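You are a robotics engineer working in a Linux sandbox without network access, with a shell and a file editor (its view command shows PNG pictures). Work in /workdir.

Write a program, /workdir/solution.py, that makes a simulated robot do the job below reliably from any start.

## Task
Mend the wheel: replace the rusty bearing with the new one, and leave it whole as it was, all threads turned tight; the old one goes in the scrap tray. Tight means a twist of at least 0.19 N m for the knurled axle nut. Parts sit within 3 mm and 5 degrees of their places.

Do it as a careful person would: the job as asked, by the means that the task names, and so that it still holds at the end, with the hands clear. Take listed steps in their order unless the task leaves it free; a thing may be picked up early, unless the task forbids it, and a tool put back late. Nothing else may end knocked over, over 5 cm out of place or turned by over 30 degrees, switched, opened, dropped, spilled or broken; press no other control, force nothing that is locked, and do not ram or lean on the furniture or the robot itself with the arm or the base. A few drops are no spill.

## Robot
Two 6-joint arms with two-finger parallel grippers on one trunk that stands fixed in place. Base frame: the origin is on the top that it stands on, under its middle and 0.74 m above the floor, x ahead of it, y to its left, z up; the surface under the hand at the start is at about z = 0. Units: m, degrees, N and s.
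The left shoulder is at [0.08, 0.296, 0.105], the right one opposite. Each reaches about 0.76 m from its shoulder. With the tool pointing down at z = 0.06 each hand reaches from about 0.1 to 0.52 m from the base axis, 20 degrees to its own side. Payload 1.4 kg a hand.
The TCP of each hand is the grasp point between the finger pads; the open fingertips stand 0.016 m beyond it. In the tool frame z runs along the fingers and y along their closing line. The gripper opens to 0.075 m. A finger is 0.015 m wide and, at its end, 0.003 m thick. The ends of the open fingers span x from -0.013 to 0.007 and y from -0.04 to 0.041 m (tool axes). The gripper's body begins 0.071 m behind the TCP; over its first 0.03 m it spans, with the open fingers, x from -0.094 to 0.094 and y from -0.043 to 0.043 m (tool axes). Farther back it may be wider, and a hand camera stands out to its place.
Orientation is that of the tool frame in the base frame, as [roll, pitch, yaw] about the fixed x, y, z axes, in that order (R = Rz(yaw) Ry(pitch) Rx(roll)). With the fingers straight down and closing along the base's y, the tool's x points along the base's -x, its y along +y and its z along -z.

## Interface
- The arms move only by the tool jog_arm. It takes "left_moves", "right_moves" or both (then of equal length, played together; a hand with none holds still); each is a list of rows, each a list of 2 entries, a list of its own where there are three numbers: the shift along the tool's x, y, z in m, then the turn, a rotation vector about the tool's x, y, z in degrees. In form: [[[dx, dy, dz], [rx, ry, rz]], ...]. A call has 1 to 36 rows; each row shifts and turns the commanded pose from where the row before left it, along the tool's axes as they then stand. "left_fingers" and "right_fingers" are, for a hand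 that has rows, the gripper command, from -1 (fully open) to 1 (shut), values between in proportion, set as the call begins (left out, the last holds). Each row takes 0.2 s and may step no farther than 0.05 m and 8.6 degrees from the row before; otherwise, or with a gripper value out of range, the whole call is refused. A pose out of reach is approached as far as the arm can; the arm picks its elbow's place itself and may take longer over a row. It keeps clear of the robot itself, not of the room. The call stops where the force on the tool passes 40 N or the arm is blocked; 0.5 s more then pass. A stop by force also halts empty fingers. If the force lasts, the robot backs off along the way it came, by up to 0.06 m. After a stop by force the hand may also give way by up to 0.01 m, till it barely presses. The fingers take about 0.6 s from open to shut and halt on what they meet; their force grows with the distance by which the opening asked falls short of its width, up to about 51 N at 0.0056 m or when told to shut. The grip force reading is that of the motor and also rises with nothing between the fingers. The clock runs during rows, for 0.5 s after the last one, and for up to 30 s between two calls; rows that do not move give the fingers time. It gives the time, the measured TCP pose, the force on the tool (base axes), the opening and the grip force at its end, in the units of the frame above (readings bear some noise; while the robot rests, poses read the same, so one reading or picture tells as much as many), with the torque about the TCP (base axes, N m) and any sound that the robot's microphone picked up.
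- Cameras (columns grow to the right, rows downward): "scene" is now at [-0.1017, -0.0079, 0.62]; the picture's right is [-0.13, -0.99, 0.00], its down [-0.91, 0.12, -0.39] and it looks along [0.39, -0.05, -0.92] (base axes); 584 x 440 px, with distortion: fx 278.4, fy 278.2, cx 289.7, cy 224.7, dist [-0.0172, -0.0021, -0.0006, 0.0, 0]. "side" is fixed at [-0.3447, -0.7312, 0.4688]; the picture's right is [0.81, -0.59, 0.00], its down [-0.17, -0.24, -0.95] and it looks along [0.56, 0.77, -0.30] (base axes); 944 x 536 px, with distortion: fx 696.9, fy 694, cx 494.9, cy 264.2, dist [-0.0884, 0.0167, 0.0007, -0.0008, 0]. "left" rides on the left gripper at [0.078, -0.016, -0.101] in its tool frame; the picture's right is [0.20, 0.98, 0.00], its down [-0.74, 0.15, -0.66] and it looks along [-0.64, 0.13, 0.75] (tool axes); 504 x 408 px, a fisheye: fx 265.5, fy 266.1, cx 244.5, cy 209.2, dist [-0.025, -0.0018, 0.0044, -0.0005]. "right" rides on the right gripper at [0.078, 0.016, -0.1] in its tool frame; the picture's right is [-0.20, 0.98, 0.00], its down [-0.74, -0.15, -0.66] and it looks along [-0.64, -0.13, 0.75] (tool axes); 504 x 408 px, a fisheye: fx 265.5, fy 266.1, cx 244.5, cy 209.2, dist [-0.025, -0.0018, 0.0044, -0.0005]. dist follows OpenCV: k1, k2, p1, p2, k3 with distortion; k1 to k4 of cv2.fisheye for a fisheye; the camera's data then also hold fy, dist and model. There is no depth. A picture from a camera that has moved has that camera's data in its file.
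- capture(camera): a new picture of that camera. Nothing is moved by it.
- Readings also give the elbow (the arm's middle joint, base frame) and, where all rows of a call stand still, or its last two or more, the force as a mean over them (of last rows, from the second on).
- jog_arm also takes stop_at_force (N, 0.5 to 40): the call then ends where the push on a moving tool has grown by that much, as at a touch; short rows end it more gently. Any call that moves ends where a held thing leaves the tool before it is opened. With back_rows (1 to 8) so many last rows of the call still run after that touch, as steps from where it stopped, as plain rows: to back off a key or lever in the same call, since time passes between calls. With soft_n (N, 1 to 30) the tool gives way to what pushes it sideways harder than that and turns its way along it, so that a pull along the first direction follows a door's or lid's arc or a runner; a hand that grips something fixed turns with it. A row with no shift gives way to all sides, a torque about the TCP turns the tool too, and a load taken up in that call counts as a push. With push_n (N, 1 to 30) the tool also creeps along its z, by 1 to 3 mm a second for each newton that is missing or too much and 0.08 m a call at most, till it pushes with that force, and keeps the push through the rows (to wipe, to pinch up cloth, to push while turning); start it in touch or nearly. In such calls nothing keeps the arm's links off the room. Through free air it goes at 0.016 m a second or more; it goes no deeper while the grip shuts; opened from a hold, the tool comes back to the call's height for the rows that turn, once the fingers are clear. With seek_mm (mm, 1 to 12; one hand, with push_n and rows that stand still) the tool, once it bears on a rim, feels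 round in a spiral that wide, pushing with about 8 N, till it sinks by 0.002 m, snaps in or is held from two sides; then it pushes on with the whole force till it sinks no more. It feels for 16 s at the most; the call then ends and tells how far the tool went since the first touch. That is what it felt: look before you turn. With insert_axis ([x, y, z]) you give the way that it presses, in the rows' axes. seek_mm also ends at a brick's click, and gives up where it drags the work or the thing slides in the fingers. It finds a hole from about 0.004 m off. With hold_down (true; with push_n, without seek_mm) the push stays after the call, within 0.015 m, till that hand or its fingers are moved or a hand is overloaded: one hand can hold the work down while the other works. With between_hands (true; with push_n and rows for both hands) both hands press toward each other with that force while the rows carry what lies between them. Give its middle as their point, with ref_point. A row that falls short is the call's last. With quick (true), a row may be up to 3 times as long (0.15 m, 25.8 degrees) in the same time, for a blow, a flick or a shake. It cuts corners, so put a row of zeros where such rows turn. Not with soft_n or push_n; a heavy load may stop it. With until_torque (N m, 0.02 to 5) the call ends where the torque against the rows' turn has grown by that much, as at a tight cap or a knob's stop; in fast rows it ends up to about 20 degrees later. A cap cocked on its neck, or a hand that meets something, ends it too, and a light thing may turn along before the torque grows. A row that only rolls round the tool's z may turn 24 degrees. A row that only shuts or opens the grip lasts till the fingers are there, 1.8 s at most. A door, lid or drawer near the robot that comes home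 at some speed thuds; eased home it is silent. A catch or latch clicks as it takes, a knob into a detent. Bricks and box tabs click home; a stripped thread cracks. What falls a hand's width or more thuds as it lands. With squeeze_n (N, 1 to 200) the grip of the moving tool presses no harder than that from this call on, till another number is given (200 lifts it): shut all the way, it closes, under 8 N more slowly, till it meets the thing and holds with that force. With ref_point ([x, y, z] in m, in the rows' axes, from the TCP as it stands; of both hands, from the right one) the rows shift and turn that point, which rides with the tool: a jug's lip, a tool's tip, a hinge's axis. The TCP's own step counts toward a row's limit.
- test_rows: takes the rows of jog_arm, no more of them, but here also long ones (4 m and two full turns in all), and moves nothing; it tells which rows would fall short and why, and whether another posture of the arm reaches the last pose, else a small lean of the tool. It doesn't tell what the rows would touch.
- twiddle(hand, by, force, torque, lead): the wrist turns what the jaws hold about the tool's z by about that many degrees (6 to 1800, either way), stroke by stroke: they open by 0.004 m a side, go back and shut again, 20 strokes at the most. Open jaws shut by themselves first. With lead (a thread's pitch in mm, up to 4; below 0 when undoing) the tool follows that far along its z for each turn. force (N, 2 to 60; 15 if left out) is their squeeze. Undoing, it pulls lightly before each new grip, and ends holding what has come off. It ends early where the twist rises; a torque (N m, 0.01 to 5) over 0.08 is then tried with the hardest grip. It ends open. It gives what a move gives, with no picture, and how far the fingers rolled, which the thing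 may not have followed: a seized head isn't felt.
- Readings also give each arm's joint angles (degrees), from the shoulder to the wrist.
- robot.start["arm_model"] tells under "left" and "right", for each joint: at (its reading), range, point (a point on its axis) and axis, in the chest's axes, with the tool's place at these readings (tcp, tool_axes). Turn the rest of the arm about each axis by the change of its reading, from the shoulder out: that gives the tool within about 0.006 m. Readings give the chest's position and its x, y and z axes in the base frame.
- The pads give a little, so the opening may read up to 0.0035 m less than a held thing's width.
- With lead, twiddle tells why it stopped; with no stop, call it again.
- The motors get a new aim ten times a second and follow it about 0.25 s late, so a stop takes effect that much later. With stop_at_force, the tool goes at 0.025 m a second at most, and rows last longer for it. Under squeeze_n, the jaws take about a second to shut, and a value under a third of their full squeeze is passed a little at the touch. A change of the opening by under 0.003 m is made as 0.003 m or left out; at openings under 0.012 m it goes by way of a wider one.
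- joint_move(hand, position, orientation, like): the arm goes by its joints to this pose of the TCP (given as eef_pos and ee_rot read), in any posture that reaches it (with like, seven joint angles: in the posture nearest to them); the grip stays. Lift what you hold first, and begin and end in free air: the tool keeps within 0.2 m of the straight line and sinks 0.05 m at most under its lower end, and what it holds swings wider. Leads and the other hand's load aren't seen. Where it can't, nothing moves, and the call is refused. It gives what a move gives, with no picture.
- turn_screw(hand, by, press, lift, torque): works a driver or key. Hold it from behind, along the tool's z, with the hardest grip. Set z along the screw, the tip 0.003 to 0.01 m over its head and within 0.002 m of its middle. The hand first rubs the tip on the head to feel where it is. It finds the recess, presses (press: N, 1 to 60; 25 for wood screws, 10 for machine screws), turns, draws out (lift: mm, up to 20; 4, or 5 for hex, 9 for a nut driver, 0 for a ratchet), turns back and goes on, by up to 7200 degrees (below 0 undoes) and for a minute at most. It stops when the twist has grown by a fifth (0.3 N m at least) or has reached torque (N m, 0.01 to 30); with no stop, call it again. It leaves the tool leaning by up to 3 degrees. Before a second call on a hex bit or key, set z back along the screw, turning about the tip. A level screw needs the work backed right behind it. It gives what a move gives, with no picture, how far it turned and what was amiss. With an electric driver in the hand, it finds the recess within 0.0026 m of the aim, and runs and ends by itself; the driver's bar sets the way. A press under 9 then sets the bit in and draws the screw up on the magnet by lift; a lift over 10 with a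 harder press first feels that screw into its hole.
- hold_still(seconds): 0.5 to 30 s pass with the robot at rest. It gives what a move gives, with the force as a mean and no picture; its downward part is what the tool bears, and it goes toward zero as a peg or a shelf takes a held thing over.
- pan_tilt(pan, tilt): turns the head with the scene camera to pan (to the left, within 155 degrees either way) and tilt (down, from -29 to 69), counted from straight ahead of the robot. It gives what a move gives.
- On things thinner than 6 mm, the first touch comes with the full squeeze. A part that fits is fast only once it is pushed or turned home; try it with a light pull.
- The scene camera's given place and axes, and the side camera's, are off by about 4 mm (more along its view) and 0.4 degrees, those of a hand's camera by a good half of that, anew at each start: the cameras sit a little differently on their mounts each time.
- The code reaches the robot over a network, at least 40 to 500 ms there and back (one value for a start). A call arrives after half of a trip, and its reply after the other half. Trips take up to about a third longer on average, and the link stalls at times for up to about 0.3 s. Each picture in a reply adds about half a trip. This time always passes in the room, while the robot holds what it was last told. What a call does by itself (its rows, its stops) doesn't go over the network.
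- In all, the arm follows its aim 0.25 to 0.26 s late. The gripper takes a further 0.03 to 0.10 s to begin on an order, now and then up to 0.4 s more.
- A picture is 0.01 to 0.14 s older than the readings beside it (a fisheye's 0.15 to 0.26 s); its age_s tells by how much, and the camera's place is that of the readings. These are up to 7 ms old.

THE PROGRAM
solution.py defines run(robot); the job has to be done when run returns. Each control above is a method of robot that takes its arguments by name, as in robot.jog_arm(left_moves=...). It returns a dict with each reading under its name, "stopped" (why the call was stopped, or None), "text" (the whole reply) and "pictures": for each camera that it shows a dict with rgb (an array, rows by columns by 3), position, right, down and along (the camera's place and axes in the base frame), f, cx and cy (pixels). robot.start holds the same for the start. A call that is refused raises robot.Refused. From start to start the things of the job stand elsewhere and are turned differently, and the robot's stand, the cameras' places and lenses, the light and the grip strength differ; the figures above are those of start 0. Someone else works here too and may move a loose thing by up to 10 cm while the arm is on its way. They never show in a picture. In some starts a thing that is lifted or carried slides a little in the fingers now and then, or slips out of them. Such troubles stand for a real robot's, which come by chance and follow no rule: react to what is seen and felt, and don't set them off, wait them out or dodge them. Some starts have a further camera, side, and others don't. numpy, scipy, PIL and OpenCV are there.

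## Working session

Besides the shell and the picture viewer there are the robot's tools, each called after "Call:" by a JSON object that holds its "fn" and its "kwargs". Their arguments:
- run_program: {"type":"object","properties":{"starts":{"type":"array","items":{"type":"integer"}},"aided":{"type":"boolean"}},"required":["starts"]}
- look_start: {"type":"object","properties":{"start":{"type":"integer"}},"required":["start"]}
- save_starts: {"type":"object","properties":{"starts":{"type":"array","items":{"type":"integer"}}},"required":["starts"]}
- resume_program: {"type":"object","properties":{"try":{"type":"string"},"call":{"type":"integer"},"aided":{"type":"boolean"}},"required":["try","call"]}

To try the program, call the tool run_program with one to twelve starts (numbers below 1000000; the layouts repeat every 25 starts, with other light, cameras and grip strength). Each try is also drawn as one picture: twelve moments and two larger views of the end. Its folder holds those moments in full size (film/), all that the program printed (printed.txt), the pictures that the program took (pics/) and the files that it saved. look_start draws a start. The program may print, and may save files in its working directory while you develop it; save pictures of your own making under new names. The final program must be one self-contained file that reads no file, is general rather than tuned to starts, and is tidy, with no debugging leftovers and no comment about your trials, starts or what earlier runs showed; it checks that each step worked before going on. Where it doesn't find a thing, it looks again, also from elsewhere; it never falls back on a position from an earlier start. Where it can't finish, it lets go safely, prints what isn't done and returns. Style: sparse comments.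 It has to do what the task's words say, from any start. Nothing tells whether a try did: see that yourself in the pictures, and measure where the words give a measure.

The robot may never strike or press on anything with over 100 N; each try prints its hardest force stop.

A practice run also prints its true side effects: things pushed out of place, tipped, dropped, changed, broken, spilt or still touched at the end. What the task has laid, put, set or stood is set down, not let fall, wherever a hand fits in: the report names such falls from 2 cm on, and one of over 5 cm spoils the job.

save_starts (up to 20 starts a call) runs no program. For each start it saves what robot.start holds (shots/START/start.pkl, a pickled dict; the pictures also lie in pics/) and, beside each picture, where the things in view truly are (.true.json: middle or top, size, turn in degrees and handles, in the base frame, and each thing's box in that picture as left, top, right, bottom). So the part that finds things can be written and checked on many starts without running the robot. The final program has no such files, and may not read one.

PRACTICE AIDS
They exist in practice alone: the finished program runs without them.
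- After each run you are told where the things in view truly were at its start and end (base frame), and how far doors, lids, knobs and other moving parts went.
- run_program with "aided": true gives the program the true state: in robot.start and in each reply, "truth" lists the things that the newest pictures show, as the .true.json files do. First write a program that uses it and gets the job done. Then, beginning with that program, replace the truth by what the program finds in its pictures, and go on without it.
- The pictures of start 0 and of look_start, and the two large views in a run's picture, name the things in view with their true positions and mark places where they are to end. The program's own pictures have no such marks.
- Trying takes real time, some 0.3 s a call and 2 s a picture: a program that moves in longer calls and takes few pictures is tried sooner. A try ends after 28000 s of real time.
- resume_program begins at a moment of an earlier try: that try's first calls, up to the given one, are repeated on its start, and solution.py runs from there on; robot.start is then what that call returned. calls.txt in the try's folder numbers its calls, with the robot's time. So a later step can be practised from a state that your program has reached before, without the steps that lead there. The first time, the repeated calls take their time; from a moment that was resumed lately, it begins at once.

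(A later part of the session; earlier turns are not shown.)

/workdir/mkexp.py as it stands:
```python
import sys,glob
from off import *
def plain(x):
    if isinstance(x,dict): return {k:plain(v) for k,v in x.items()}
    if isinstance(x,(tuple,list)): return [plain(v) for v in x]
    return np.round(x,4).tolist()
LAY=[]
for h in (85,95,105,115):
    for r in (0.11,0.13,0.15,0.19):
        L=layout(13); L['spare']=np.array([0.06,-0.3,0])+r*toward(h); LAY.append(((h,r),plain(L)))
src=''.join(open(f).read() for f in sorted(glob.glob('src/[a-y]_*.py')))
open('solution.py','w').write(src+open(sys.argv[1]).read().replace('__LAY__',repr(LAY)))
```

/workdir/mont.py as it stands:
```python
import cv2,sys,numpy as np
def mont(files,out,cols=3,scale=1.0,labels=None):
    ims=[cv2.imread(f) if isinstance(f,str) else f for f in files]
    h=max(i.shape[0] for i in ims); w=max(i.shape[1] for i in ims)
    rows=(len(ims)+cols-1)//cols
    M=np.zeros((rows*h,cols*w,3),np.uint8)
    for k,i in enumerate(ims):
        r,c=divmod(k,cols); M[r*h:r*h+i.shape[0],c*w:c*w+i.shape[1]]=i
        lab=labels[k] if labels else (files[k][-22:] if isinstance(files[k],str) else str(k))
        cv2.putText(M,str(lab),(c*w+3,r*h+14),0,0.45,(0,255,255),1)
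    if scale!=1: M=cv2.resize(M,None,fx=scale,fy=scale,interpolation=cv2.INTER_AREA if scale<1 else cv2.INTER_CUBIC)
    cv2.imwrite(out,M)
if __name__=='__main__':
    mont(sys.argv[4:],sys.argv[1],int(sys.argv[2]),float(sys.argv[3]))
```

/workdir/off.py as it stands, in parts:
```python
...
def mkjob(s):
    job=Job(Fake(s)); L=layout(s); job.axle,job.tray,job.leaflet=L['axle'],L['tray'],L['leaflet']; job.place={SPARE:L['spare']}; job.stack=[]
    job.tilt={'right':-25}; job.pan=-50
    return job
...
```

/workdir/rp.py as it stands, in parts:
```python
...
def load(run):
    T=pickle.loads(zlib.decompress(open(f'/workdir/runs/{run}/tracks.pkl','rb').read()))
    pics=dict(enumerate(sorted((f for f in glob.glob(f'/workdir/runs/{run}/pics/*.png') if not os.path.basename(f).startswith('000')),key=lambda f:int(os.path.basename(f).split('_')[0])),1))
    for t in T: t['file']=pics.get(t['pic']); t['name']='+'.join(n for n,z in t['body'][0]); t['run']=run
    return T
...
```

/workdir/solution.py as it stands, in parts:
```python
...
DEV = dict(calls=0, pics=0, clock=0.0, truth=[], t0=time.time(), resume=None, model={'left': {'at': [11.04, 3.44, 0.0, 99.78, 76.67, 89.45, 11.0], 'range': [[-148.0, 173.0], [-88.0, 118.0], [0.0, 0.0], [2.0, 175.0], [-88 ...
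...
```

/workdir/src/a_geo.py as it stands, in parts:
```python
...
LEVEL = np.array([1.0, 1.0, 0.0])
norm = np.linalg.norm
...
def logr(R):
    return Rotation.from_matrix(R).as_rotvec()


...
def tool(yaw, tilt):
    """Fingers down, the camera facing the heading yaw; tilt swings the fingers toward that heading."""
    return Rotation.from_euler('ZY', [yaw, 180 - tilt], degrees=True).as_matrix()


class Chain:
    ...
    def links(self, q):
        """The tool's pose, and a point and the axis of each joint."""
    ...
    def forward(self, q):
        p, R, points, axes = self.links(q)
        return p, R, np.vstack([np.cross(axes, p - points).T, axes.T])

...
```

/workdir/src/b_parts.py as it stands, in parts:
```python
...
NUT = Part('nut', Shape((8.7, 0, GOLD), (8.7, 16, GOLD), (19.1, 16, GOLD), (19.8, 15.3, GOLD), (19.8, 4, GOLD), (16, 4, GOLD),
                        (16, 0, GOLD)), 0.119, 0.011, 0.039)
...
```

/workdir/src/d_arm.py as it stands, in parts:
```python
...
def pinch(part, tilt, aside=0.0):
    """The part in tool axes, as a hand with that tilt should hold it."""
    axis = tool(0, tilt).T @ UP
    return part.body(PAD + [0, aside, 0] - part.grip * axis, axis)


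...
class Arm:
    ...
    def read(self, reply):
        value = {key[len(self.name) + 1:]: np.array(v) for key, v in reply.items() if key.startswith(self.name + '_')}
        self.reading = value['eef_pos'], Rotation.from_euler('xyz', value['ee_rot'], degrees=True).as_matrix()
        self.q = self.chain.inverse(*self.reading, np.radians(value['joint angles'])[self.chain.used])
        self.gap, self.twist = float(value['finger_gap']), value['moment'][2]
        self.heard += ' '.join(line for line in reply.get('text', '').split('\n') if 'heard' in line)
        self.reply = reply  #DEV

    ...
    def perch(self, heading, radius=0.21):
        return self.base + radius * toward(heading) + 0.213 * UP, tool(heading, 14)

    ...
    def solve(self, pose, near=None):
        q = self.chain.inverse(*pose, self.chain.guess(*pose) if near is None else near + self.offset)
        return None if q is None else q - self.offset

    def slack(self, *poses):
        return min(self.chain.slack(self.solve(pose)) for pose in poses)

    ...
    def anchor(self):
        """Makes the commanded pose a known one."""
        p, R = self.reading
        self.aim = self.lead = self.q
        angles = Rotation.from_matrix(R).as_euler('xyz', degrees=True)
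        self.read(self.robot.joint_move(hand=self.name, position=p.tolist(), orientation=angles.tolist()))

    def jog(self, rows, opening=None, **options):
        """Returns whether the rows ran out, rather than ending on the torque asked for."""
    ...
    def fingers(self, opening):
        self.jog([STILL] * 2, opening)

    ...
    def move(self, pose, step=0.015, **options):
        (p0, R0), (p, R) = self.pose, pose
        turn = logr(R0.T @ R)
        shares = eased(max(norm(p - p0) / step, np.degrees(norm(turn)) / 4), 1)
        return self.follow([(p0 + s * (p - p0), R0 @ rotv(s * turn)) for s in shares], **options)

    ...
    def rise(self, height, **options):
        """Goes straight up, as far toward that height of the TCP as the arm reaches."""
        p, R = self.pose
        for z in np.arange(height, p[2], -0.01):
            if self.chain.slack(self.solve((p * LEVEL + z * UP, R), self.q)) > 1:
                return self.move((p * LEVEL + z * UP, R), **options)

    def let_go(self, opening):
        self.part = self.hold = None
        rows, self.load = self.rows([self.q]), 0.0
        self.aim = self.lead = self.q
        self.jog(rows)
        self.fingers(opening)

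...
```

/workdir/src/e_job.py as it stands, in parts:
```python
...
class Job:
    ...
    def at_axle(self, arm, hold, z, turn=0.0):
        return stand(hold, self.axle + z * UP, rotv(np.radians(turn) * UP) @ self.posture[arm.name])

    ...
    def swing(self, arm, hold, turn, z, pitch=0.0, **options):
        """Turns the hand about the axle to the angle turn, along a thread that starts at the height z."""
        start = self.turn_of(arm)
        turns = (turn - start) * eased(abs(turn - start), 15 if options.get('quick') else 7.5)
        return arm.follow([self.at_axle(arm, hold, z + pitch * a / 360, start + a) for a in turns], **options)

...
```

```bash
cd /workdir && python3 - <<'EOF'
exec(open('off.py').read().split("if __name__")[0])
job=mkjob(3); arm=job.right; arm.offset*=0
print(np.degrees(arm.chain.low),np.degrees(arm.chain.high), arm.chain.axes[0], job.left.chain.axes[0])
for r in (0.13,0.15,0.17,0.19,0.21,0.26):
    q=arm.solve(arm.perch(25,r)); print(r,np.degrees(q),arm.chain.slack(q), 'wrist r %.3f'%norm((arm.chain.links(q)[2][4]-arm.base)[:2]))
import pickle
for s in (3,18,44,13,17,5):
    c=pickle.load(open(f'runs/027_start{s}/ck08.pkl','rb')); print(s,np.degrees(c['right']['offset']),np.degrees(c['left']['offset']))
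EOF
for s in 1 3 11; do awk '/step 2 /{f=1} /step 3 /{f=0} f' runs/027_start$s/log.txt | grep "grip\|turned\|pull\|^nut" | awk '/grip/{printf "g%s ", $NF; next} /turned/{printf "t%s/%s ", $3,$5; next} /pull/{printf "p%s ", $3; next} {print}' | cut -c1-900; echo; done
```

```text
[-148.  -88.    2.  -88.    2. -118.] [173. 118. 175.  88. 178. 118.] [0. 0. 1.] [ 0.  0. -1.]
0.13 [ 25.  -28.8 104.   90.7  90.    0. ] -2.7457125848970962 wrist r 0.171
0.15 [ 25.  -24.9 102.2  88.7  90.    0. ] -0.6935604160751262 wrist r 0.191
0.17 [ 25.  -21.  100.1  86.9  90.    0. ] 1.0807204962173236 wrist r 0.211
0.19 [ 25.  -17.   97.6  85.4  90.    0. ] 2.5662640426897143 wrist r 0.231
0.21 [ 25.  -13.   94.7  84.2  90.    0. ] 3.7526262213725827 wrist r 0.251
0.26 [25.  -2.6 85.9 82.7 90.   0. ] 5.332514022269535 wrist r 0.301
3 [ 3.1 -1.6 -0.9 -2.1 -0.3 -5. ] [ 2.2  0.1  0.5 -1.4  0.1 -0.7]
18 [ 2.1  0.2 -1.3 -0.4  0.9 -2. ] [-0.5  0.8 -0.   1.2 -0.6  0.2]
44 [ 0.1 -0.  -0.3  2.6  2.2 -0.6] [ 3.1  0.4  1.  -0.5  0.7  0.4]
13 [ 2.6  0.2 -1.6 -0.6  0.2 -2.5] [ 0.6 -0.6  1.1  0.2  1.5 -0.6]
17 [-1.2  0.3 -0.3  3.   1.2 -1.1] [-1.3  1.2 -0.3  2.6  0.   0.1]
5 [ 0.9  0.1 -1.   2.   1.8 -1.2] [ 4.7 -0.1  1.3 -2.3  1.   0.5]
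gy-90 p0.0 gy-90 t170/-0.08 p0.2 gy80 t170/-0.07 p0.4 gy-111 t170/-0.10 p0.5 gy60 t170/-0.07 p0.4 gy-130 t170/-0.02 p0.4 gy39 t170/-0.04 p0.4 gy-151 t170/-0.09 p0.4 gy19 t170/-0.05 p0.3 gy-172 t170/-0.06 p0.3 gy-2 t170/-0.06 p-0.1 gy168 t170/-0.06 p0.6 gy-23 t170/-0.09 p0.3 gy148 t170/-0.04 p3.3 gy-43 t170/-0.10 p3.1 gy128 t170/-0.05 p1.8 gy-62 t170/-0.04 p0.9 gy107 t170/-0.02 p1.7 gy-83 t170/-0.06 p2.3 gy87 t170/-0.05 p2.2 gy-104 t170/-0.08 p0.3 gy66 t170/-0.09 nut: the nut does not come off
gy-124 p4.9 

gy-90 p0.2 gy-90 t169/-0.08 p0.5 gy80 t169/-0.13 p0.4 gy-111 t169/-0.13 p0.3 gy59 t169/-0.14 p0.5 gy-130 t169/-0.09 p0.6 gy39 t169/-0.12 p0.3 gy-151 t170/-0.09 p0.5 gy19 t169/-0.12 p0.4 gy-172 t169/-0.11 p0.4 gy-1 t169/-0.12 p0.4 gy169 t169/-0.07 p0.2 gy-22 t169/-0.10 p0.5 gy149 t170/-0.05 p2.9 gy-42 t170/-0.06 p2.7 gy128 t170/-0.06 p0.6 gy-62 t170/-0.05 p1.8 gy108 t170/-0.06 p0.4 gy-82 t170/-0.02 p0.2 gy88 t170/-0.08 p0.3 gy-104 t170/-0.04 p0.2 gy66 t170/-0.07 nut: the nut does not come off
gy-124 p6.6 

gy-90 p0.5 gy-90 t169/-0.08 p0.2 gy79 t169/-0.10 p0.6 gy-112 t169/-0.12 p0.5 gy58 t169/-0.05 p0.5 gy-134 t169/-0.10 p0.5 gy36 t169/-0.09 p0.4 gy-154 t169/-0.03 p0.6 gy15 t169/-0.07 p0.4 gy-176 t170/-0.09 p0.5 gy-6 t169/-0.07 p0.6 gy164 t170/-0.10 p0.3 gy-26 t169/-0.13 p0.6 gy144 t170/0.02 p3.8 gy-47 t170/-0.03 p3.4 gy123 t170/0.00 p3.3 gy-67 t170/-0.01 p3.2 gy103 t170/-0.08 p2.0 gy-85 t170/-0.05 p2.2 gy86 t170/-0.05 p0.9 gy-105 t170/-0.04 p1.3 gy64 t170/-0.06 nut: the nut does not come off
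gy-126 p6.6 
```

```bash
cd /workdir && cat > t_fr.py <<'EOF'
import pickle,sys,glob,numpy as np
np.set_printoptions(precision=2,suppress=True,linewidth=220)
for run in sys.argv[1:]:
    D=pickle.load(open(run+'/drives.pkl','rb'))
    for name in ('left',):
        d=[x for x in D if x[0]==name]
        print(run,name,len(d))
        for x in d[::len(d)//8]: print('  %5.0f'%x[1],np.degrees(x[10][0]),np.degrees(x[10][1]))
EOF
python3 t_fr.py runs/027_start1 runs/027_start11 runs/027_start17
```

```text
runs/027_start1 left 276
      3 [0.35 0.7  0.65 0.6  0.55 0.46] [0.43 1.   1.   0.5  0.64 0.54]
    168 [0.25 0.77 0.45 0.89 0.45 0.26] [0.29 0.79 1.31 0.47 0.74 0.47]
    338 [0.41 1.33 0.45 1.69 0.45 0.26] [0.29 0.79 1.72 0.47 0.76 0.38]
    480 [0.34 0.94 0.32 1.72 0.49 0.26] [0.29 0.61 1.51 0.48 0.57 0.43]
    702 [0.74 0.94 0.33 1.26 0.74 0.61] [0.12 0.66 1.49 0.38 0.42 0.2 ]
    801 [0.42 0.59 0.06 1.22 0.43 0.06] [0.09 0.74 1.48 0.3  0.26 0.32]
    992 [0.19 1.03 0.13 1.04 0.64 0.24] [0.22 0.92 1.72 0.42 0.33 0.29]
   1101 [0.19 1.11 0.26 1.3  0.52 0.16] [0.11 0.83 1.72 0.46 0.33 0.29]
   1182 [0.61 1.06 0.29 0.87 0.24 0.29] [0.33 0.51 1.6  0.39 0.47 1.72]
runs/027_start11 left 276
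      3 [0.35 0.7  0.65 0.6  0.55 0.46] [0.43 1.   1.   0.5  0.64 0.54]
    184 [0.11 0.6  0.58 0.74 0.35 0.3 ] [0.23 0.77 1.08 0.53 0.51 0.32]
    371 [0.06 0.74 0.58 1.72 0.35 0.3 ] [0.23 0.77 1.72 0.53 0.48 0.53]
    530 [0.28 0.57 0.66 1.72 0.3  0.26] [0.49 0.86 1.04 0.87 0.5  0.42]
    780 [0.64 0.75 0.68 1.43 0.32 0.44] [0.53 0.71 0.7  0.94 0.07 0.24]
    889 [0.62 0.58 0.65 1.2  0.63 0.62] [0.4  0.82 1.06 0.51 0.19 0.08]
   1077 [0.51 0.68 0.46 0.85 0.56 0.63] [0.06 1.23 1.16 0.56 0.29 0.06]
   1202 [0.36 0.59 0.75 0.8  0.55 0.62] [0.11 1.29 1.09 0.75 0.57 0.34]
   1288 [0.59 0.59 0.92 0.55 0.14 0.43] [0.41 1.36 1.09 1.02 1.39 1.72]
runs/027_start17 left 341
      3 [0.35 0.7  0.65 0.6  0.55 0.46] [0.43 1.   1.   0.5  0.64 0.54]
    219 [0.4  0.95 0.64 0.29 0.42 0.32] [0.24 0.88 0.72 0.73 0.72 0.34]
    415 [1.01 0.38 1.45 0.06 0.41 0.06] [0.24 1.16 0.06 1.46 0.48 0.14]
    700 [1.16 0.46 1.63 0.06 0.4  0.15] [0.11 1.69 0.06 1.56 0.34 0.22]
    855 [0.79 0.42 1.02 0.22 0.77 0.11] [0.52 1.29 0.06 1.06 0.6  0.22]
   1117 [0.88 0.71 1.72 0.06 1.13 0.23] [0.52 1.72 0.06 1.53 0.14 0.26]
   1215 [0.74 0.65 1.34 0.13 0.99 0.08] [0.46 1.46 0.21 1.19 0.58 0.83]
   1333 [1.51 1.72 0.19 0.06 0.54 0.21] [0.06 1.23 0.58 1.72 0.92 0.49]
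   1488 [1.26 1.03 1.15 0.29 0.53 1.49] [0.56 1.51 1.49 0.89 0.84 0.68]
```

```bash
cd /workdir && cat > t_fr2.py <<'EOF'
exec(open('off.py').read().split("if __name__")[0])
import sys
np.set_printoptions(precision=2,suppress=True,linewidth=220)
job=mkjob(0)
def grav(ch,q):
    p,R,P,A=ch.links(q)
    masses=[((P[1]+P[2])/2,1.0,1),((P[2]+P[3])/2,1.0,2),(P[3],0.5,2),(P[4],0.4,3),(p-0.12*R[:,2]-0.03*R[:,0],0.9,5)]
    return np.array([sum(m*9.81*np.cross(A[j],c-P[j])[2] for c,m,k in masses if k>=j) for j in range(6)])
W,H=420,200; ims=[]
for run in sys.argv[2:]:
    D=[x for x in pickle.load(open(run+'/drives.pkl','rb')) if x[0]==sys.argv[1] and x[7] and x[11] and not x[8]]
    ch=getattr(job,sys.argv[1]).chain
    for j in (0,1,2,3):
        im=np.full((H,W,3),255,np.uint8); cv2.line(im,(0,H//2),(W,H//2),(0,0,0))
        for g in (-2,-1,1,2): cv2.line(im,(0,H//2-40*g),(W,H//2-40*g),(220,220,220))
        G=np.array([grav(ch,x[6])[j] if j else x[1] for x in D]); lo,hi=G.min(),G.max()+1e-6
        for x,g in zip(D,G):
            e=np.degrees(x[5]-x[6])[j]; w=np.degrees(x[4][j])
            if abs(w)<0.8: continue
            cv2.circle(im,(int(10+(g-lo)/(hi-lo)*(W-20)),int(H/2-40*e)),3 if abs(w)>3 else 1,(0,0,255) if w>0 else (255,0,0),-1)
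        cv2.putText(im,'%s j%d %.1f..%.1f'%(run[-7:],j,lo,hi),(5,195),0,0.4,(0,0,0)); ims.append(im)
from mont import mont
mont(ims,'m.png',4,1,['']*99)
EOF
python3 t_fr2.py left runs/027_start{1,11,17,5,27}
```

```text
(no output)
```

View /workdir/m.png

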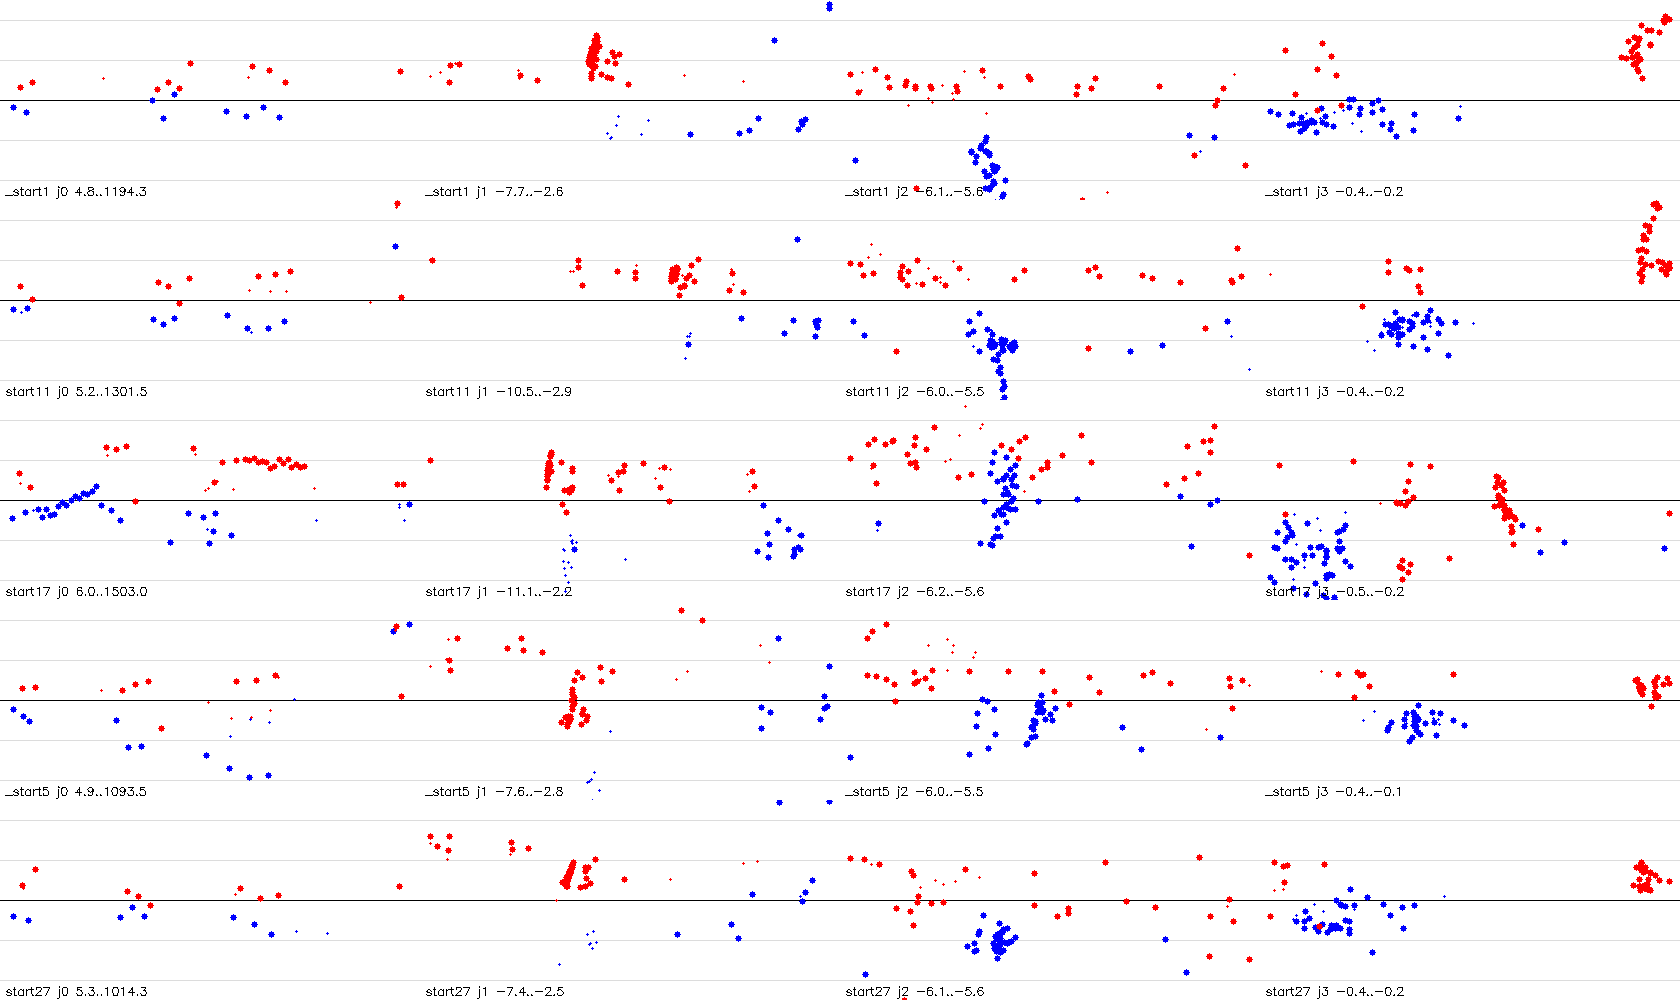

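```bash
cd /workdir && cat > exp_drift.py <<'EOF'

DRIVES=[]; DEV={'clock':0}
def log(*a): pass
def note(*a): pass
def run(robot):
    np.set_printoptions(precision=2,suppress=True,linewidth=200)
    job=Job(robot); arm=job.left; out=[]
    arm.anchor(); arm.rise(0.16)
    R=tool(-20,20); c=np.array([0.27,0.25,0.15]); job.axle=c*LEVEL; job.posture['left']=R; hold=pinch(NUT,20)
    arm.move(job.at_axle(arm,hold,0.14))
    def err(): 
        p,Ra=arm.chain.forward(arm.aim)[:2]; return np.r_[(arm.reading[0]-p)*1000,np.degrees(logr(arm.reading[1]@Ra.T))]
    def cycle(name,f,n=8):
        arm.anchor(); E=[]
        for i in range(n): f(); E.append(err())
        out.append(f'{name} first {E[1]} drift/cycle {(E[-1]-E[1])/(n-2)}')
    sw=lambda t,**k: job.swing(arm,hold,t,0.14,**k)
    cycle('slow',lambda:(sw(-85),sw(85)))
    cycle('quick',lambda:(sw(-85,quick=True),sw(85,quick=True)))
    cycle('torque',lambda:(sw(-85,until_torque=2),sw(85,until_torque=2)),5)
    sw(0)
    cycle('shift',lambda:(arm.move(job.at_axle(arm,hold,0.11)),arm.move(job.at_axle(arm,hold,0.14))))
    cycle('fingers',lambda:(arm.move(job.at_axle(arm,hold,0.125)),arm.fingers(0.03),arm.let_go(0.06),arm.move(job.at_axle(arm,hold,0.14))))
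    arm.anchor(); p0,R0=arm.reading
    for i in range(8): arm.jog([[[0.00004,0,0],[0,0,0.04]]]*36)
    out.append(f'tiny {(arm.reading[0]-p0)@R0*1000} {np.degrees(logr(R0.T@arm.reading[1]))} expected 11.5')
    out.append(arm.reply['text'][:900])
    open('log.txt','w').write('\n'.join(out)+'\n')
EOF
python3 mkexp.py exp_drift.py
```

```text
(no output)
```

Call:
{"fn": "run_program", "kwargs": {"starts": [1], "aided": true}}

```text
start 1: the program ran to its end; ended at 371 s after 116 calls; force stops 0; side effects: none; picture: runs/028_start1/film.png
truly, at the start (base frame, m): bearing middle [0.114, -0.097, 0.008], turned 160.0 degrees; sack truck wheel middle [0.165, 0.05, 0.071], turned -90.0 degrees; bearing middle [0.165, 0.05, 0.1], turned -90.0 degrees; spacer collar middle [0.165, 0.05, 0.113], turned -90.0 degrees; knurled axle nut middle [0.165, 0.05, 0.127], turned -90.0 degrees; hub cap middle [0.165, 0.05, 0.144], turned -90.0 degrees; scrap tray inside top [0.26, -0.22, 0.004], turned -90.0 degrees; scrap tray middle [0.26, -0.22, 0.018], turned -90.0 degrees; leaflet middle [0.448, 0.114, 0.133], turned -80.0 degrees; deadbolt middle [0.665, -0.01, 0.01], turned -11.0 degrees
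truly, at the end (base frame, m): bearing middle [0.114, -0.097, 0.008], turned 160.0 degrees; sack truck wheel middle [0.165, 0.05, 0.071], turned -90.0 degrees; bearing middle [0.165, 0.05, 0.1], turned -90.0 degrees; spacer collar middle [0.165, 0.05, 0.113], turned -90.0 degrees; knurled axle nut middle [0.165, 0.05, 0.127], turned -90.0 degrees; hub cap middle [0.165, 0.05, 0.144], turned -90.0 degrees; scrap tray inside top [0.26, -0.22, 0.004], turned -90.0 degrees; scrap tray middle [0.26, -0.22, 0.018], turned -90.0 degrees; leaflet middle [0.448, 0.114, 0.133], turned -80.0 degrees; deadbolt middle [0.665, -0.01, 0.01], turned -11.0 degrees
```

```bash
cd /workdir && cat runs/028*/log.txt | cut -c1-200 | head -12
```

```text
slow first [-2.93  0.09 -3.55 -0.67  0.22  0.09] drift/cycle [-0.03 -0.02  0.08  0.02 -0.04  0.02]
quick first [-1.94 -0.74 -3.25 -0.62  0.09  0.24] drift/cycle [-0.07  0.43 -0.3   0.01  0.01 -0.01]
torque first [-2.23 -0.21 -2.15 -0.62  0.09  0.15] drift/cycle [-0.23 -0.07 -0.1  -0.07 -0.   -0.04]
shift first [-1.13 -1.21 -3.23 -0.32 -0.07 -0.64] drift/cycle [ 0.02  0.28 -0.09  0.11 -0.01  0.12]
fingers first [-1.04 -0.86 -2.36  0.06 -0.34 -0.32] drift/cycle [ 0.23  0.14 -0.08 -0.1   0.02  0.06]
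tiny [-0.87 -0.41  0.24] [ 0.33  0.03 10.78] expected 11.5
clock: 371.2
left_eef_pos: [0.273, 0.2509, 0.1643]
left_ee_rot: [175.5, 21.6, 147.8]
left_contact_force: [1.8, 1.6, 0.5]
left_moment: [-0.1, 0.0, 0.01]
left_finger_gap: 0.0598
```

```bash
cd /workdir && cat > exp_drift.py <<'EOF'

DRIVES=[]; DEV={'clock':0}
def log(*a): pass
def note(*a): pass
def run(robot):
    np.set_printoptions(precision=2,suppress=True,linewidth=200)
    job=Job(robot); arm=job.left; out=[]
    arm.anchor(); arm.rise(0.16)
    R=tool(-30,20); c=np.array([0.27,0.25,0.15])
    for d,n in ((0.04,144),(0.06,144),(0.09,144),(0.14,144),(0.26,108),(0.44,72),(0.56,72),(1.04,36)):
        arm.anchor(); arm.move((c,R)); arm.jog([[[0,0.003,0],[0,0,0]]]*4); p0,R0=arm.reading
        for i in range(n//36): arm.jog([[[0,d/1000,0],[0,0,0]]]*36)
        out.append(f'shift {d} per row {(arm.reading[0]-p0)@R0*1000/n*10} /10')
    for d,n in ((0.014,216),(0.026,144),(0.14,72)):
        arm.anchor(); arm.move((c,R)); arm.jog([[[0,0,0],[0,0,2]]]*3); p0,R0=arm.reading
        for i in range(n//36): arm.jog([[[0,0,0],[0,0,d]]]*36)
        out.append(f'turn {d} per row {np.degrees(logr(R0.T@arm.reading[1]))/n*100} /100')
    open('log.txt','w').write('\n'.join(out)+'\n')
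EOF
python3 mkexp.py exp_drift.py
```

```text
(no output)
```

Call:
{"fn": "run_program", "kwargs": {"starts": [1], "aided": true}}

```text
start 1: the program ran to its end; ended at 328 s after 71 calls; force stops 0; side effects: none; picture: runs/029_start1/film.png
truly, at the start (base frame, m): bearing middle [0.114, -0.097, 0.008], turned 160.0 degrees; sack truck wheel middle [0.165, 0.05, 0.071], turned -90.0 degrees; bearing middle [0.165, 0.05, 0.1], turned -90.0 degrees; spacer collar middle [0.165, 0.05, 0.113], turned -90.0 degrees; knurled axle nut middle [0.165, 0.05, 0.127], turned -90.0 degrees; hub cap middle [0.165, 0.05, 0.144], turned -90.0 degrees; scrap tray inside top [0.26, -0.22, 0.004], turned -90.0 degrees; scrap tray middle [0.26, -0.22, 0.018], turned -90.0 degrees; leaflet middle [0.448, 0.114, 0.133], turned -80.0 degrees; deadbolt middle [0.665, -0.01, 0.01], turned -11.0 degrees
truly, at the end (base frame, m): bearing middle [0.114, -0.097, 0.008], turned 160.0 degrees; sack truck wheel middle [0.165, 0.05, 0.071], turned -90.0 degrees; bearing middle [0.165, 0.05, 0.1], turned -90.0 degrees; spacer collar middle [0.165, 0.05, 0.113], turned -90.0 degrees; knurled axle nut middle [0.165, 0.05, 0.127], turned -90.0 degrees; hub cap middle [0.165, 0.05, 0.144], turned -90.0 degrees; scrap tray inside top [0.26, -0.22, 0.004], turned -90.0 degrees; scrap tray middle [0.26, -0.22, 0.018], turned -90.0 degrees; leaflet middle [0.448, 0.114, 0.133], turned -80.0 degrees; deadbolt middle [0.665, -0.01, 0.01], turned -11.0 degrees
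```

```bash
cd /workdir && cat runs/029*/log.txt | cut -c1-200 | head -12
```

```text
shift 0.04 per row [0.04 0.05 0.05] /10
shift 0.06 per row [-0.1   0.98 -0.03] /10
shift 0.09 per row [0.21 1.14 0.14] /10
shift 0.14 per row [0.2  0.95 0.14] /10
shift 0.26 per row [0.34 2.96 0.39] /10
shift 0.44 per row [0.68 4.06 0.44] /10
shift 0.56 per row [0.62 5.92 0.51] /10
shift 1.04 per row [ 1.26 10.34  0.65] /10
turn 0.014 per row [0.03 0.16 1.34] /100
turn 0.026 per row [ 0.16 -0.24  3.54] /100
turn 0.14 per row [-0.18  0.47 14.68] /100
```

```bash
cd /workdir && grep -n "cap could not" runs/027_start17/log.txt; awk '/step 14/{f=1} f' runs/027_start17/log.txt | grep -v "try tilt\|route\|settle" | cut -c1-150 | head -60
```

```text
427:cap: the cap could not be picked up
1292 === step 14 fitting the cap call 791 real 2237
1301   fit cap q=1.00 [ 3.8 -3.2  0.2] [ 0.6 -0.2] pic 250
1304   fit cap q=0.90 [-0.4  0.5  0.7] [ 0.4 -1. ] pic 251
1308   grip cap gap 0.0 44.2 TRUE [300 383   0] t0 y-7
1321   fit cap q=1.00 [ 1.8 10.9 -1.1] [0.1 0.3] pic 253
1323   fit cap q=0.99 [-1.4  2.   0.9] [ 0.2 -0.2] pic 254
1328   grip cap gap 0.0 43.2 TRUE [305 396   0] t0 y-9
1340   fit cap q=1.00 [ 5.4 13.2 -1.6] [0.2 0.3] pic 256
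1343   fit cap q=1.00 [-1.5  0.2  1.4] [ 0.6 -0.4] pic 257
1348   grip cap gap 0.0 42.3 TRUE [308 411   0] t0 y-19
1360   fit cap q=1.00 [ 4.1 13.9 -1.4] [0.3 0.4] pic 259
1362   fit cap q=0.97 [-1.3 -0.2  0.5] [-0.1  0.2] pic 260
1367   grip cap gap 0.0 43.3 TRUE [309 428   0] t0 y-36
1379   fit cap q=1.00 [ 1.2 18.7 -0.7] [ 0.1 -0. ] pic 262
1382   fit cap q=0.97 [-1.3  1.  -0. ] [-0.  -0.5] pic 263
1386   grip cap gap 0.0 44.6 TRUE [311 450   0] t0 y-58
1399   fit cap q=1.00 [ 2.8 21.8 -0.4] [0.1 0.3] pic 265
1402   fit cap q=0.96 [-1.4  1.   0.2] [-0.2  0.1] pic 266
1406   grip cap gap 0.0 29.5 TRUE [314 464   0] t0 y-66
1419   fit cap q=1.00 [ 3.5 13.7 -1.5] [0.4 0.2] pic 268
1421   fit cap q=0.99 [-0.5 -0.3  0.9] [ 0.2 -0.1] pic 269
1426   grip cap gap 0.0 40.6 TRUE [316 477   0] t0 y-80
1438   fit cap q=1.00 [ 2.3 13.3 -0.5] [0.1 0.2] pic 271
1441   fit cap q=0.97 [-0.5 -0.7  0.3] [-0.3 -0. ] pic 272
1446   grip cap gap 0.0 42.8 TRUE [315 494   0] t0 y-96
cap: the cap could not be picked up
1462   fit cap q=1.00 [-1.2 18.3 -0.4] [ 0.4 -0.2] pic 274
1465   fit cap q=1.00 [-1.1  0.4  0.2] [0.1 0.4] pic 275
1469   grip cap gap 28.6 57.9 TRUE [316 494   0] t1 y-96
1472   fit hold q=0.70 [ 0.  -0.2  0.3] [-0.3  0.2] pic 277
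1479   fit hold q=0.91 [-0.2  0.2  0.2] [ 0.9 -0.1] pic 278
1481   fit axle q=0.70 [ 1.6 -0.2 -0.3] [ 0.3 -0.1] pic 279
1488   feed 136 [  1.6  -0.7 136.3] TRUE [165 -50 138] t1 y153
1489   !! heard: snap gap 28.6
1489   press 12 heard: snap TRUE [165 -50 135] t0 y154
1494   fit base q=1.00 [ 0.4 -0.3 -0.6] [ 0.4 -0.2] pic 282
1494   on axle cap q=0.90 [ -0.1  -0.5 133.7] seat 135.0 lean 0.5
1496 === step 15 clearing the hands call 936 real 2520
The wheel is mended.
```

```bash
cd /workdir && for s in 1 5 11 16 17 27 34 37; do echo "== $s"; awk '/step 13/{f=1} /step 14/{f=0} f' runs/027_start$s/log.txt | grep "tighten\|UNDO\|!!\|turned" | tail -n +11 | awk '/tighten/{printf "%s:%s:%s ", $3,$5,$NF; next} /turned/{printf "T%s/%s ", $3,$5; next} /UNDO/{print ""; print; next} {printf "STOP "}' | cut -c1-420; echo; done
```

```text
== 1
T-170/0.10 STOP T-140/-0.38 0.1:-0.22:y-49 0.1:0.01:y-49 -0.1:0.21:y-49 -0.1:0.32:y-49 -0.9:0.35:y-50 -2.0:0.43:y-51 -3.1:0.43:y-52 -4.6:0.41:y-54 -5.4:0.46:y-54 -6.6:0.50:y-56 
1098   UNDO 1.1:-0.41:-54 1.7:-0.43:-54 2.3:-0.46:-53 3.3:-0.47:-52 3.7:-0.40:-52 4.3:-0.45:-51 5.2:-0.43:-50 5.9:-0.44:-50 6.7:-0.38:-49 7.4:-0.38:-48 8.3:-0.37:-47 8.6:-0.37:-47 10.1:-0.34:-45 10.2:-0.37:-45
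0.2:-0.08:y-45 0.1:0.03:y-45 -0.1:0.27:y-45 -0.4:0.37:y-45 -1.6:0.40:y-46 -2.8:0.38:y-47 -3.8:0.39:y-48 -4.8:0.40:y-49 -5.7:0.42:y-50 -7.1:0.45:y-52 

== 5
T-181/0.05 STOP T-70/-0.19 0.1:0.19:y-151 -0.2:0.31:y-151 -1.3:0.38:y-152 -2.4:0.34:y-153 -3.6:0.30:y-154 -4.7:0.32:y-155 -6.1:0.35:y-157 -7.3:0.34:y-158 -8.5:0.32:y-159 -9.6:0.31:y-160 STOP T-2/-0.10 0.2:0.25:y-161 0.1:0.41:y-161 -0.1:0.58:y-161 
1025   UNDO 0.3:-0.30:-161 0.4:-0.40:-161 1.2:-0.40:-160 1.8:-0.41:-160 2.6:-0.43:-159 3.3:-0.43:-159 4.2:-0.29:-159 5.0:-0.34:-159 6.4:-0.21:-159 6.7:-0.26:-159 7.7:-0.18:-159 8.0:-0.23:-159 8.7:-0.31:-159 8.9:-0.43:-159
-0.2:0.20:y-159 -0.4:0.37:y-159 -1.4:0.36:y-160 -1.9:0.50:y-161 

== 11
T-171/0.07 T-169/0.37 -0.3:0.24:y-94 -1.0:0.30:y-94 -2.2:0.35:y-95 -3.3:0.34:y-96 -4.4:0.37:y-98 -5.6:0.32:y-99 -6.7:0.39:y-100 -8.0:0.35:y-101 -9.1:0.40:y-102 -10.3:0.31:y-103 STOP T-4/-0.35 0.4:-0.02:y-104 0.3:0.10:y-104 0.2:0.28:y-104 -0.0:0.50:y-104 
1212   UNDO 1.1:-0.38:-104 1.4:-0.38:-104 2.1:-0.41:-104 3.0:-0.39:-103 3.7:-0.42:-102 4.5:-0.43:-102 5.1:-0.39:-101 5.9:-0.40:-101 6.6:-0.42:-100 7.0:-0.44:-99 7.9:-0.41:-98 8.5:-0.40:-98 9.6:-0.41:-97 9.8:-0.31:-97
0.2:-0.04:y-97 0.1:0.18:y-97 -0.1:0.34:y-97 -0.5:0.37:y-97 -1.8:0.40:y-98 -2.5:0.39:y-99 -3.7:0.43:y-100 -5.3:0.44:y-102 -6.2:0.43:y-102 -7.6:0.44:y-104 

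== 16
T-170/0.06 STOP T-118/-0.33 -0.2:-0.05:y-43 -0.0:0.20:y-43 -0.3:0.34:y-43 -0.4:0.37:y-44 -1.7:0.46:y-45 -2.6:0.39:y-46 -4.0:0.46:y-47 -5.0:0.45:y-49 -6.5:0.43:y-50 -6.4:0.62:y-50 
1107   UNDO 0.1:-0.39:-50 1.1:-0.40:-49 1.4:-0.42:-48 2.4:-0.44:-48 2.9:-0.44:-47 3.8:-0.47:-46 4.3:-0.43:-46 5.4:-0.46:-45 5.6:-0.40:-44 6.6:-0.43:-44 7.4:-0.36:-43 8.1:-0.45:-42 8.8:-0.43:-42 9.2:-0.41:-41
0.1:-0.01:y-41 -0.0:0.17:y-41 -0.3:0.20:y-41 -1.0:0.37:y-42 -1.8:0.39:y-43 -3.1:0.41:y-44 -4.5:0.42:y-45 -5.4:0.41:y-46 -6.4:0.42:y-47 -7.4:0.39:y-48 -0.3:-0.03:y-48 -0.1:0.10:y-48 -0.4:0.34:y-48 -0.4:0.44:y-48 -2.1:0.41:y-50 -2.3:0.56:y-50 

== 17
T-140/0.12 T-140/-0.02 T-140/0.07 T-140/0.11 STOP T-47/-0.30 -0.3:-0.14:y1 0.0:-0.01:y1 -0.7:0.22:y1 -0.7:0.32:y1 -1.8:0.32:y0 -3.1:0.35:y-1 -3.8:0.35:y-2 -5.4:0.38:y-3 -6.2:0.41:y-4 -7.6:0.39:y-5 STOP T-4/-0.45 -0.2:-0.20:y-9 0.0:-0.07:y-9 -0.1:0.21:y-9 -0.2:0.30:y-9 -0.6:0.44:y-9 -1.6:0.44:y-11 -2.7:0.45:y-11 -4.3:0.40:y-13 -5.2:0.46:y-14 -5.9:0.54:y-14 
1204   UNDO 1.6:-0.42:-12 2.1:-0.41:-12 2.6:-0.45:-11 4.1:-0.45:-10 3.8:-0.46:-10 5.1:-0.47:-9 6.1:-0.41:-8 6.4:-0.34:-8 7.5:-0.43:-7 7.9:-0.36:-7 8.2:-0.43:-6 9.9:-0.38:-5 9.6:-0.35:-4 11.5:-0.41:-3
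0.1:-0.20:y-1 -0.1:-0.02:y-2 -0.3:0.11:y-2 -0.6:0.25:y-2 -1.7:0.25:y-2 -2.5:0.33:y-2 -3.5:0.36:y-2 -4.6:0.30:y-3 -5.7:0.38:y-4 -6.9:0.42:y-5 -0.2:-0.26:y-4 -0.1:-0.11:y-4 -0.5:0.06:y-4 -0.4:0.23:y-4 -1.0:0.42:y-4 -2.2:0.38:y-4 -4.0:0.27:y-4 -5.1:0.19:y-4 -6.0:0.36:y-4 -6.8:0.41:y-5 0.3:-0.17:y-4 0.1:0.05:y-4 -0.1:0.15:y-4 -0.3:0.35:y-4 -1.5:0.36:y-4 -2.9:0.24:y-4 -3.8:0.26:y-4 -4.7:0.29:y-4 -5.6:0.38:y-5 -6.7:0.43:y-

== 27
T-170/0.05 STOP T-133/-0.42 -0.2:-0.20:y-43 -0.3:-0.02:y-43 -0.4:0.15:y-43 -0.1:0.28:y-43 -1.0:0.44:y-43 -2.1:0.39:y-44 -3.5:0.43:y-46 -4.7:0.45:y-47 -5.8:0.41:y-48 -7.0:0.47:y-49 
 937   UNDO 1.8:-0.39:-49 1.8:-0.36:-49 2.9:-0.43:-48 3.5:-0.44:-48 4.2:-0.44:-47 4.3:-0.39:-47 5.8:-0.46:-45 6.1:-0.30:-45 6.7:-0.43:-45 8.0:-0.44:-44 7.9:-0.32:-44 9.9:-0.41:-42 9.6:-0.30:-42 11.2:-0.40:-41
0.4:-0.10:y-40 -0.0:0.10:y-40 0.2:0.25:y-40 -0.4:0.40:y-40 -1.5:0.38:y-41 -2.8:0.35:y-42 -3.8:0.44:y-43 -4.9:0.46:y-44 -6.1:0.42:y-45 -7.3:0.44:y-47 

== 34
T-171/0.04 STOP T-124/-0.01 -0.2:0.23:y-112 -0.3:0.44:y-112 -0.3:0.65:y-112 
1000   UNDO 0.2:-0.22:-112 0.3:-0.37:-112 1.0:-0.42:-112 1.4:-0.42:-112 2.1:-0.37:-111 2.8:-0.41:-111 3.2:-0.43:-111 4.0:-0.37:-110 4.8:-0.43:-109 5.5:-0.41:-109 6.2:-0.36:-108 6.9:-0.43:-107 7.4:-0.40:-107 8.3:-0.43:-106
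0.0:0.21:y-106 -0.5:0.42:y-106 -1.6:0.44:y-108 -2.9:0.45:y-109 -4.1:0.36:y-110 -5.4:0.44:y-111 -6.3:0.45:y-112 -6.4:0.65:y-112 

== 37
T-171/0.06 STOP T-124/-0.37 -0.5:0.01:y-74 -0.6:0.17:y-74 -0.9:0.35:y-74 -1.9:0.38:y-75 -2.1:0.45:y-76 -4.0:0.42:y-77 -5.2:0.44:y-78 -6.3:0.42:y-79 -7.0:0.47:y-81 
1008   UNDO 0.5:-0.38:-80 1.1:-0.43:-79 1.9:-0.44:-79 2.4:-0.43:-78 3.3:-0.46:-78 3.9:-0.47:-77 4.7:-0.43:-76 5.3:-0.45:-75 6.0:-0.41:-75 6.6:-0.40:-74 7.4:-0.42:-73 8.1:-0.40:-73 9.2:-0.42:-72 9.3:-0.40:-71
-0.4:0.03:y-71 -0.1:0.25:y-71 -1.2:0.33:y-72 -1.9:0.37:y-73 -3.3:0.40:y-74 -4.2:0.39:y-75 -5.4:0.43:y-76 -6.3:0.42:y-78 -7.9:0.42:y-79 -9.1:0.47:y-80 
```

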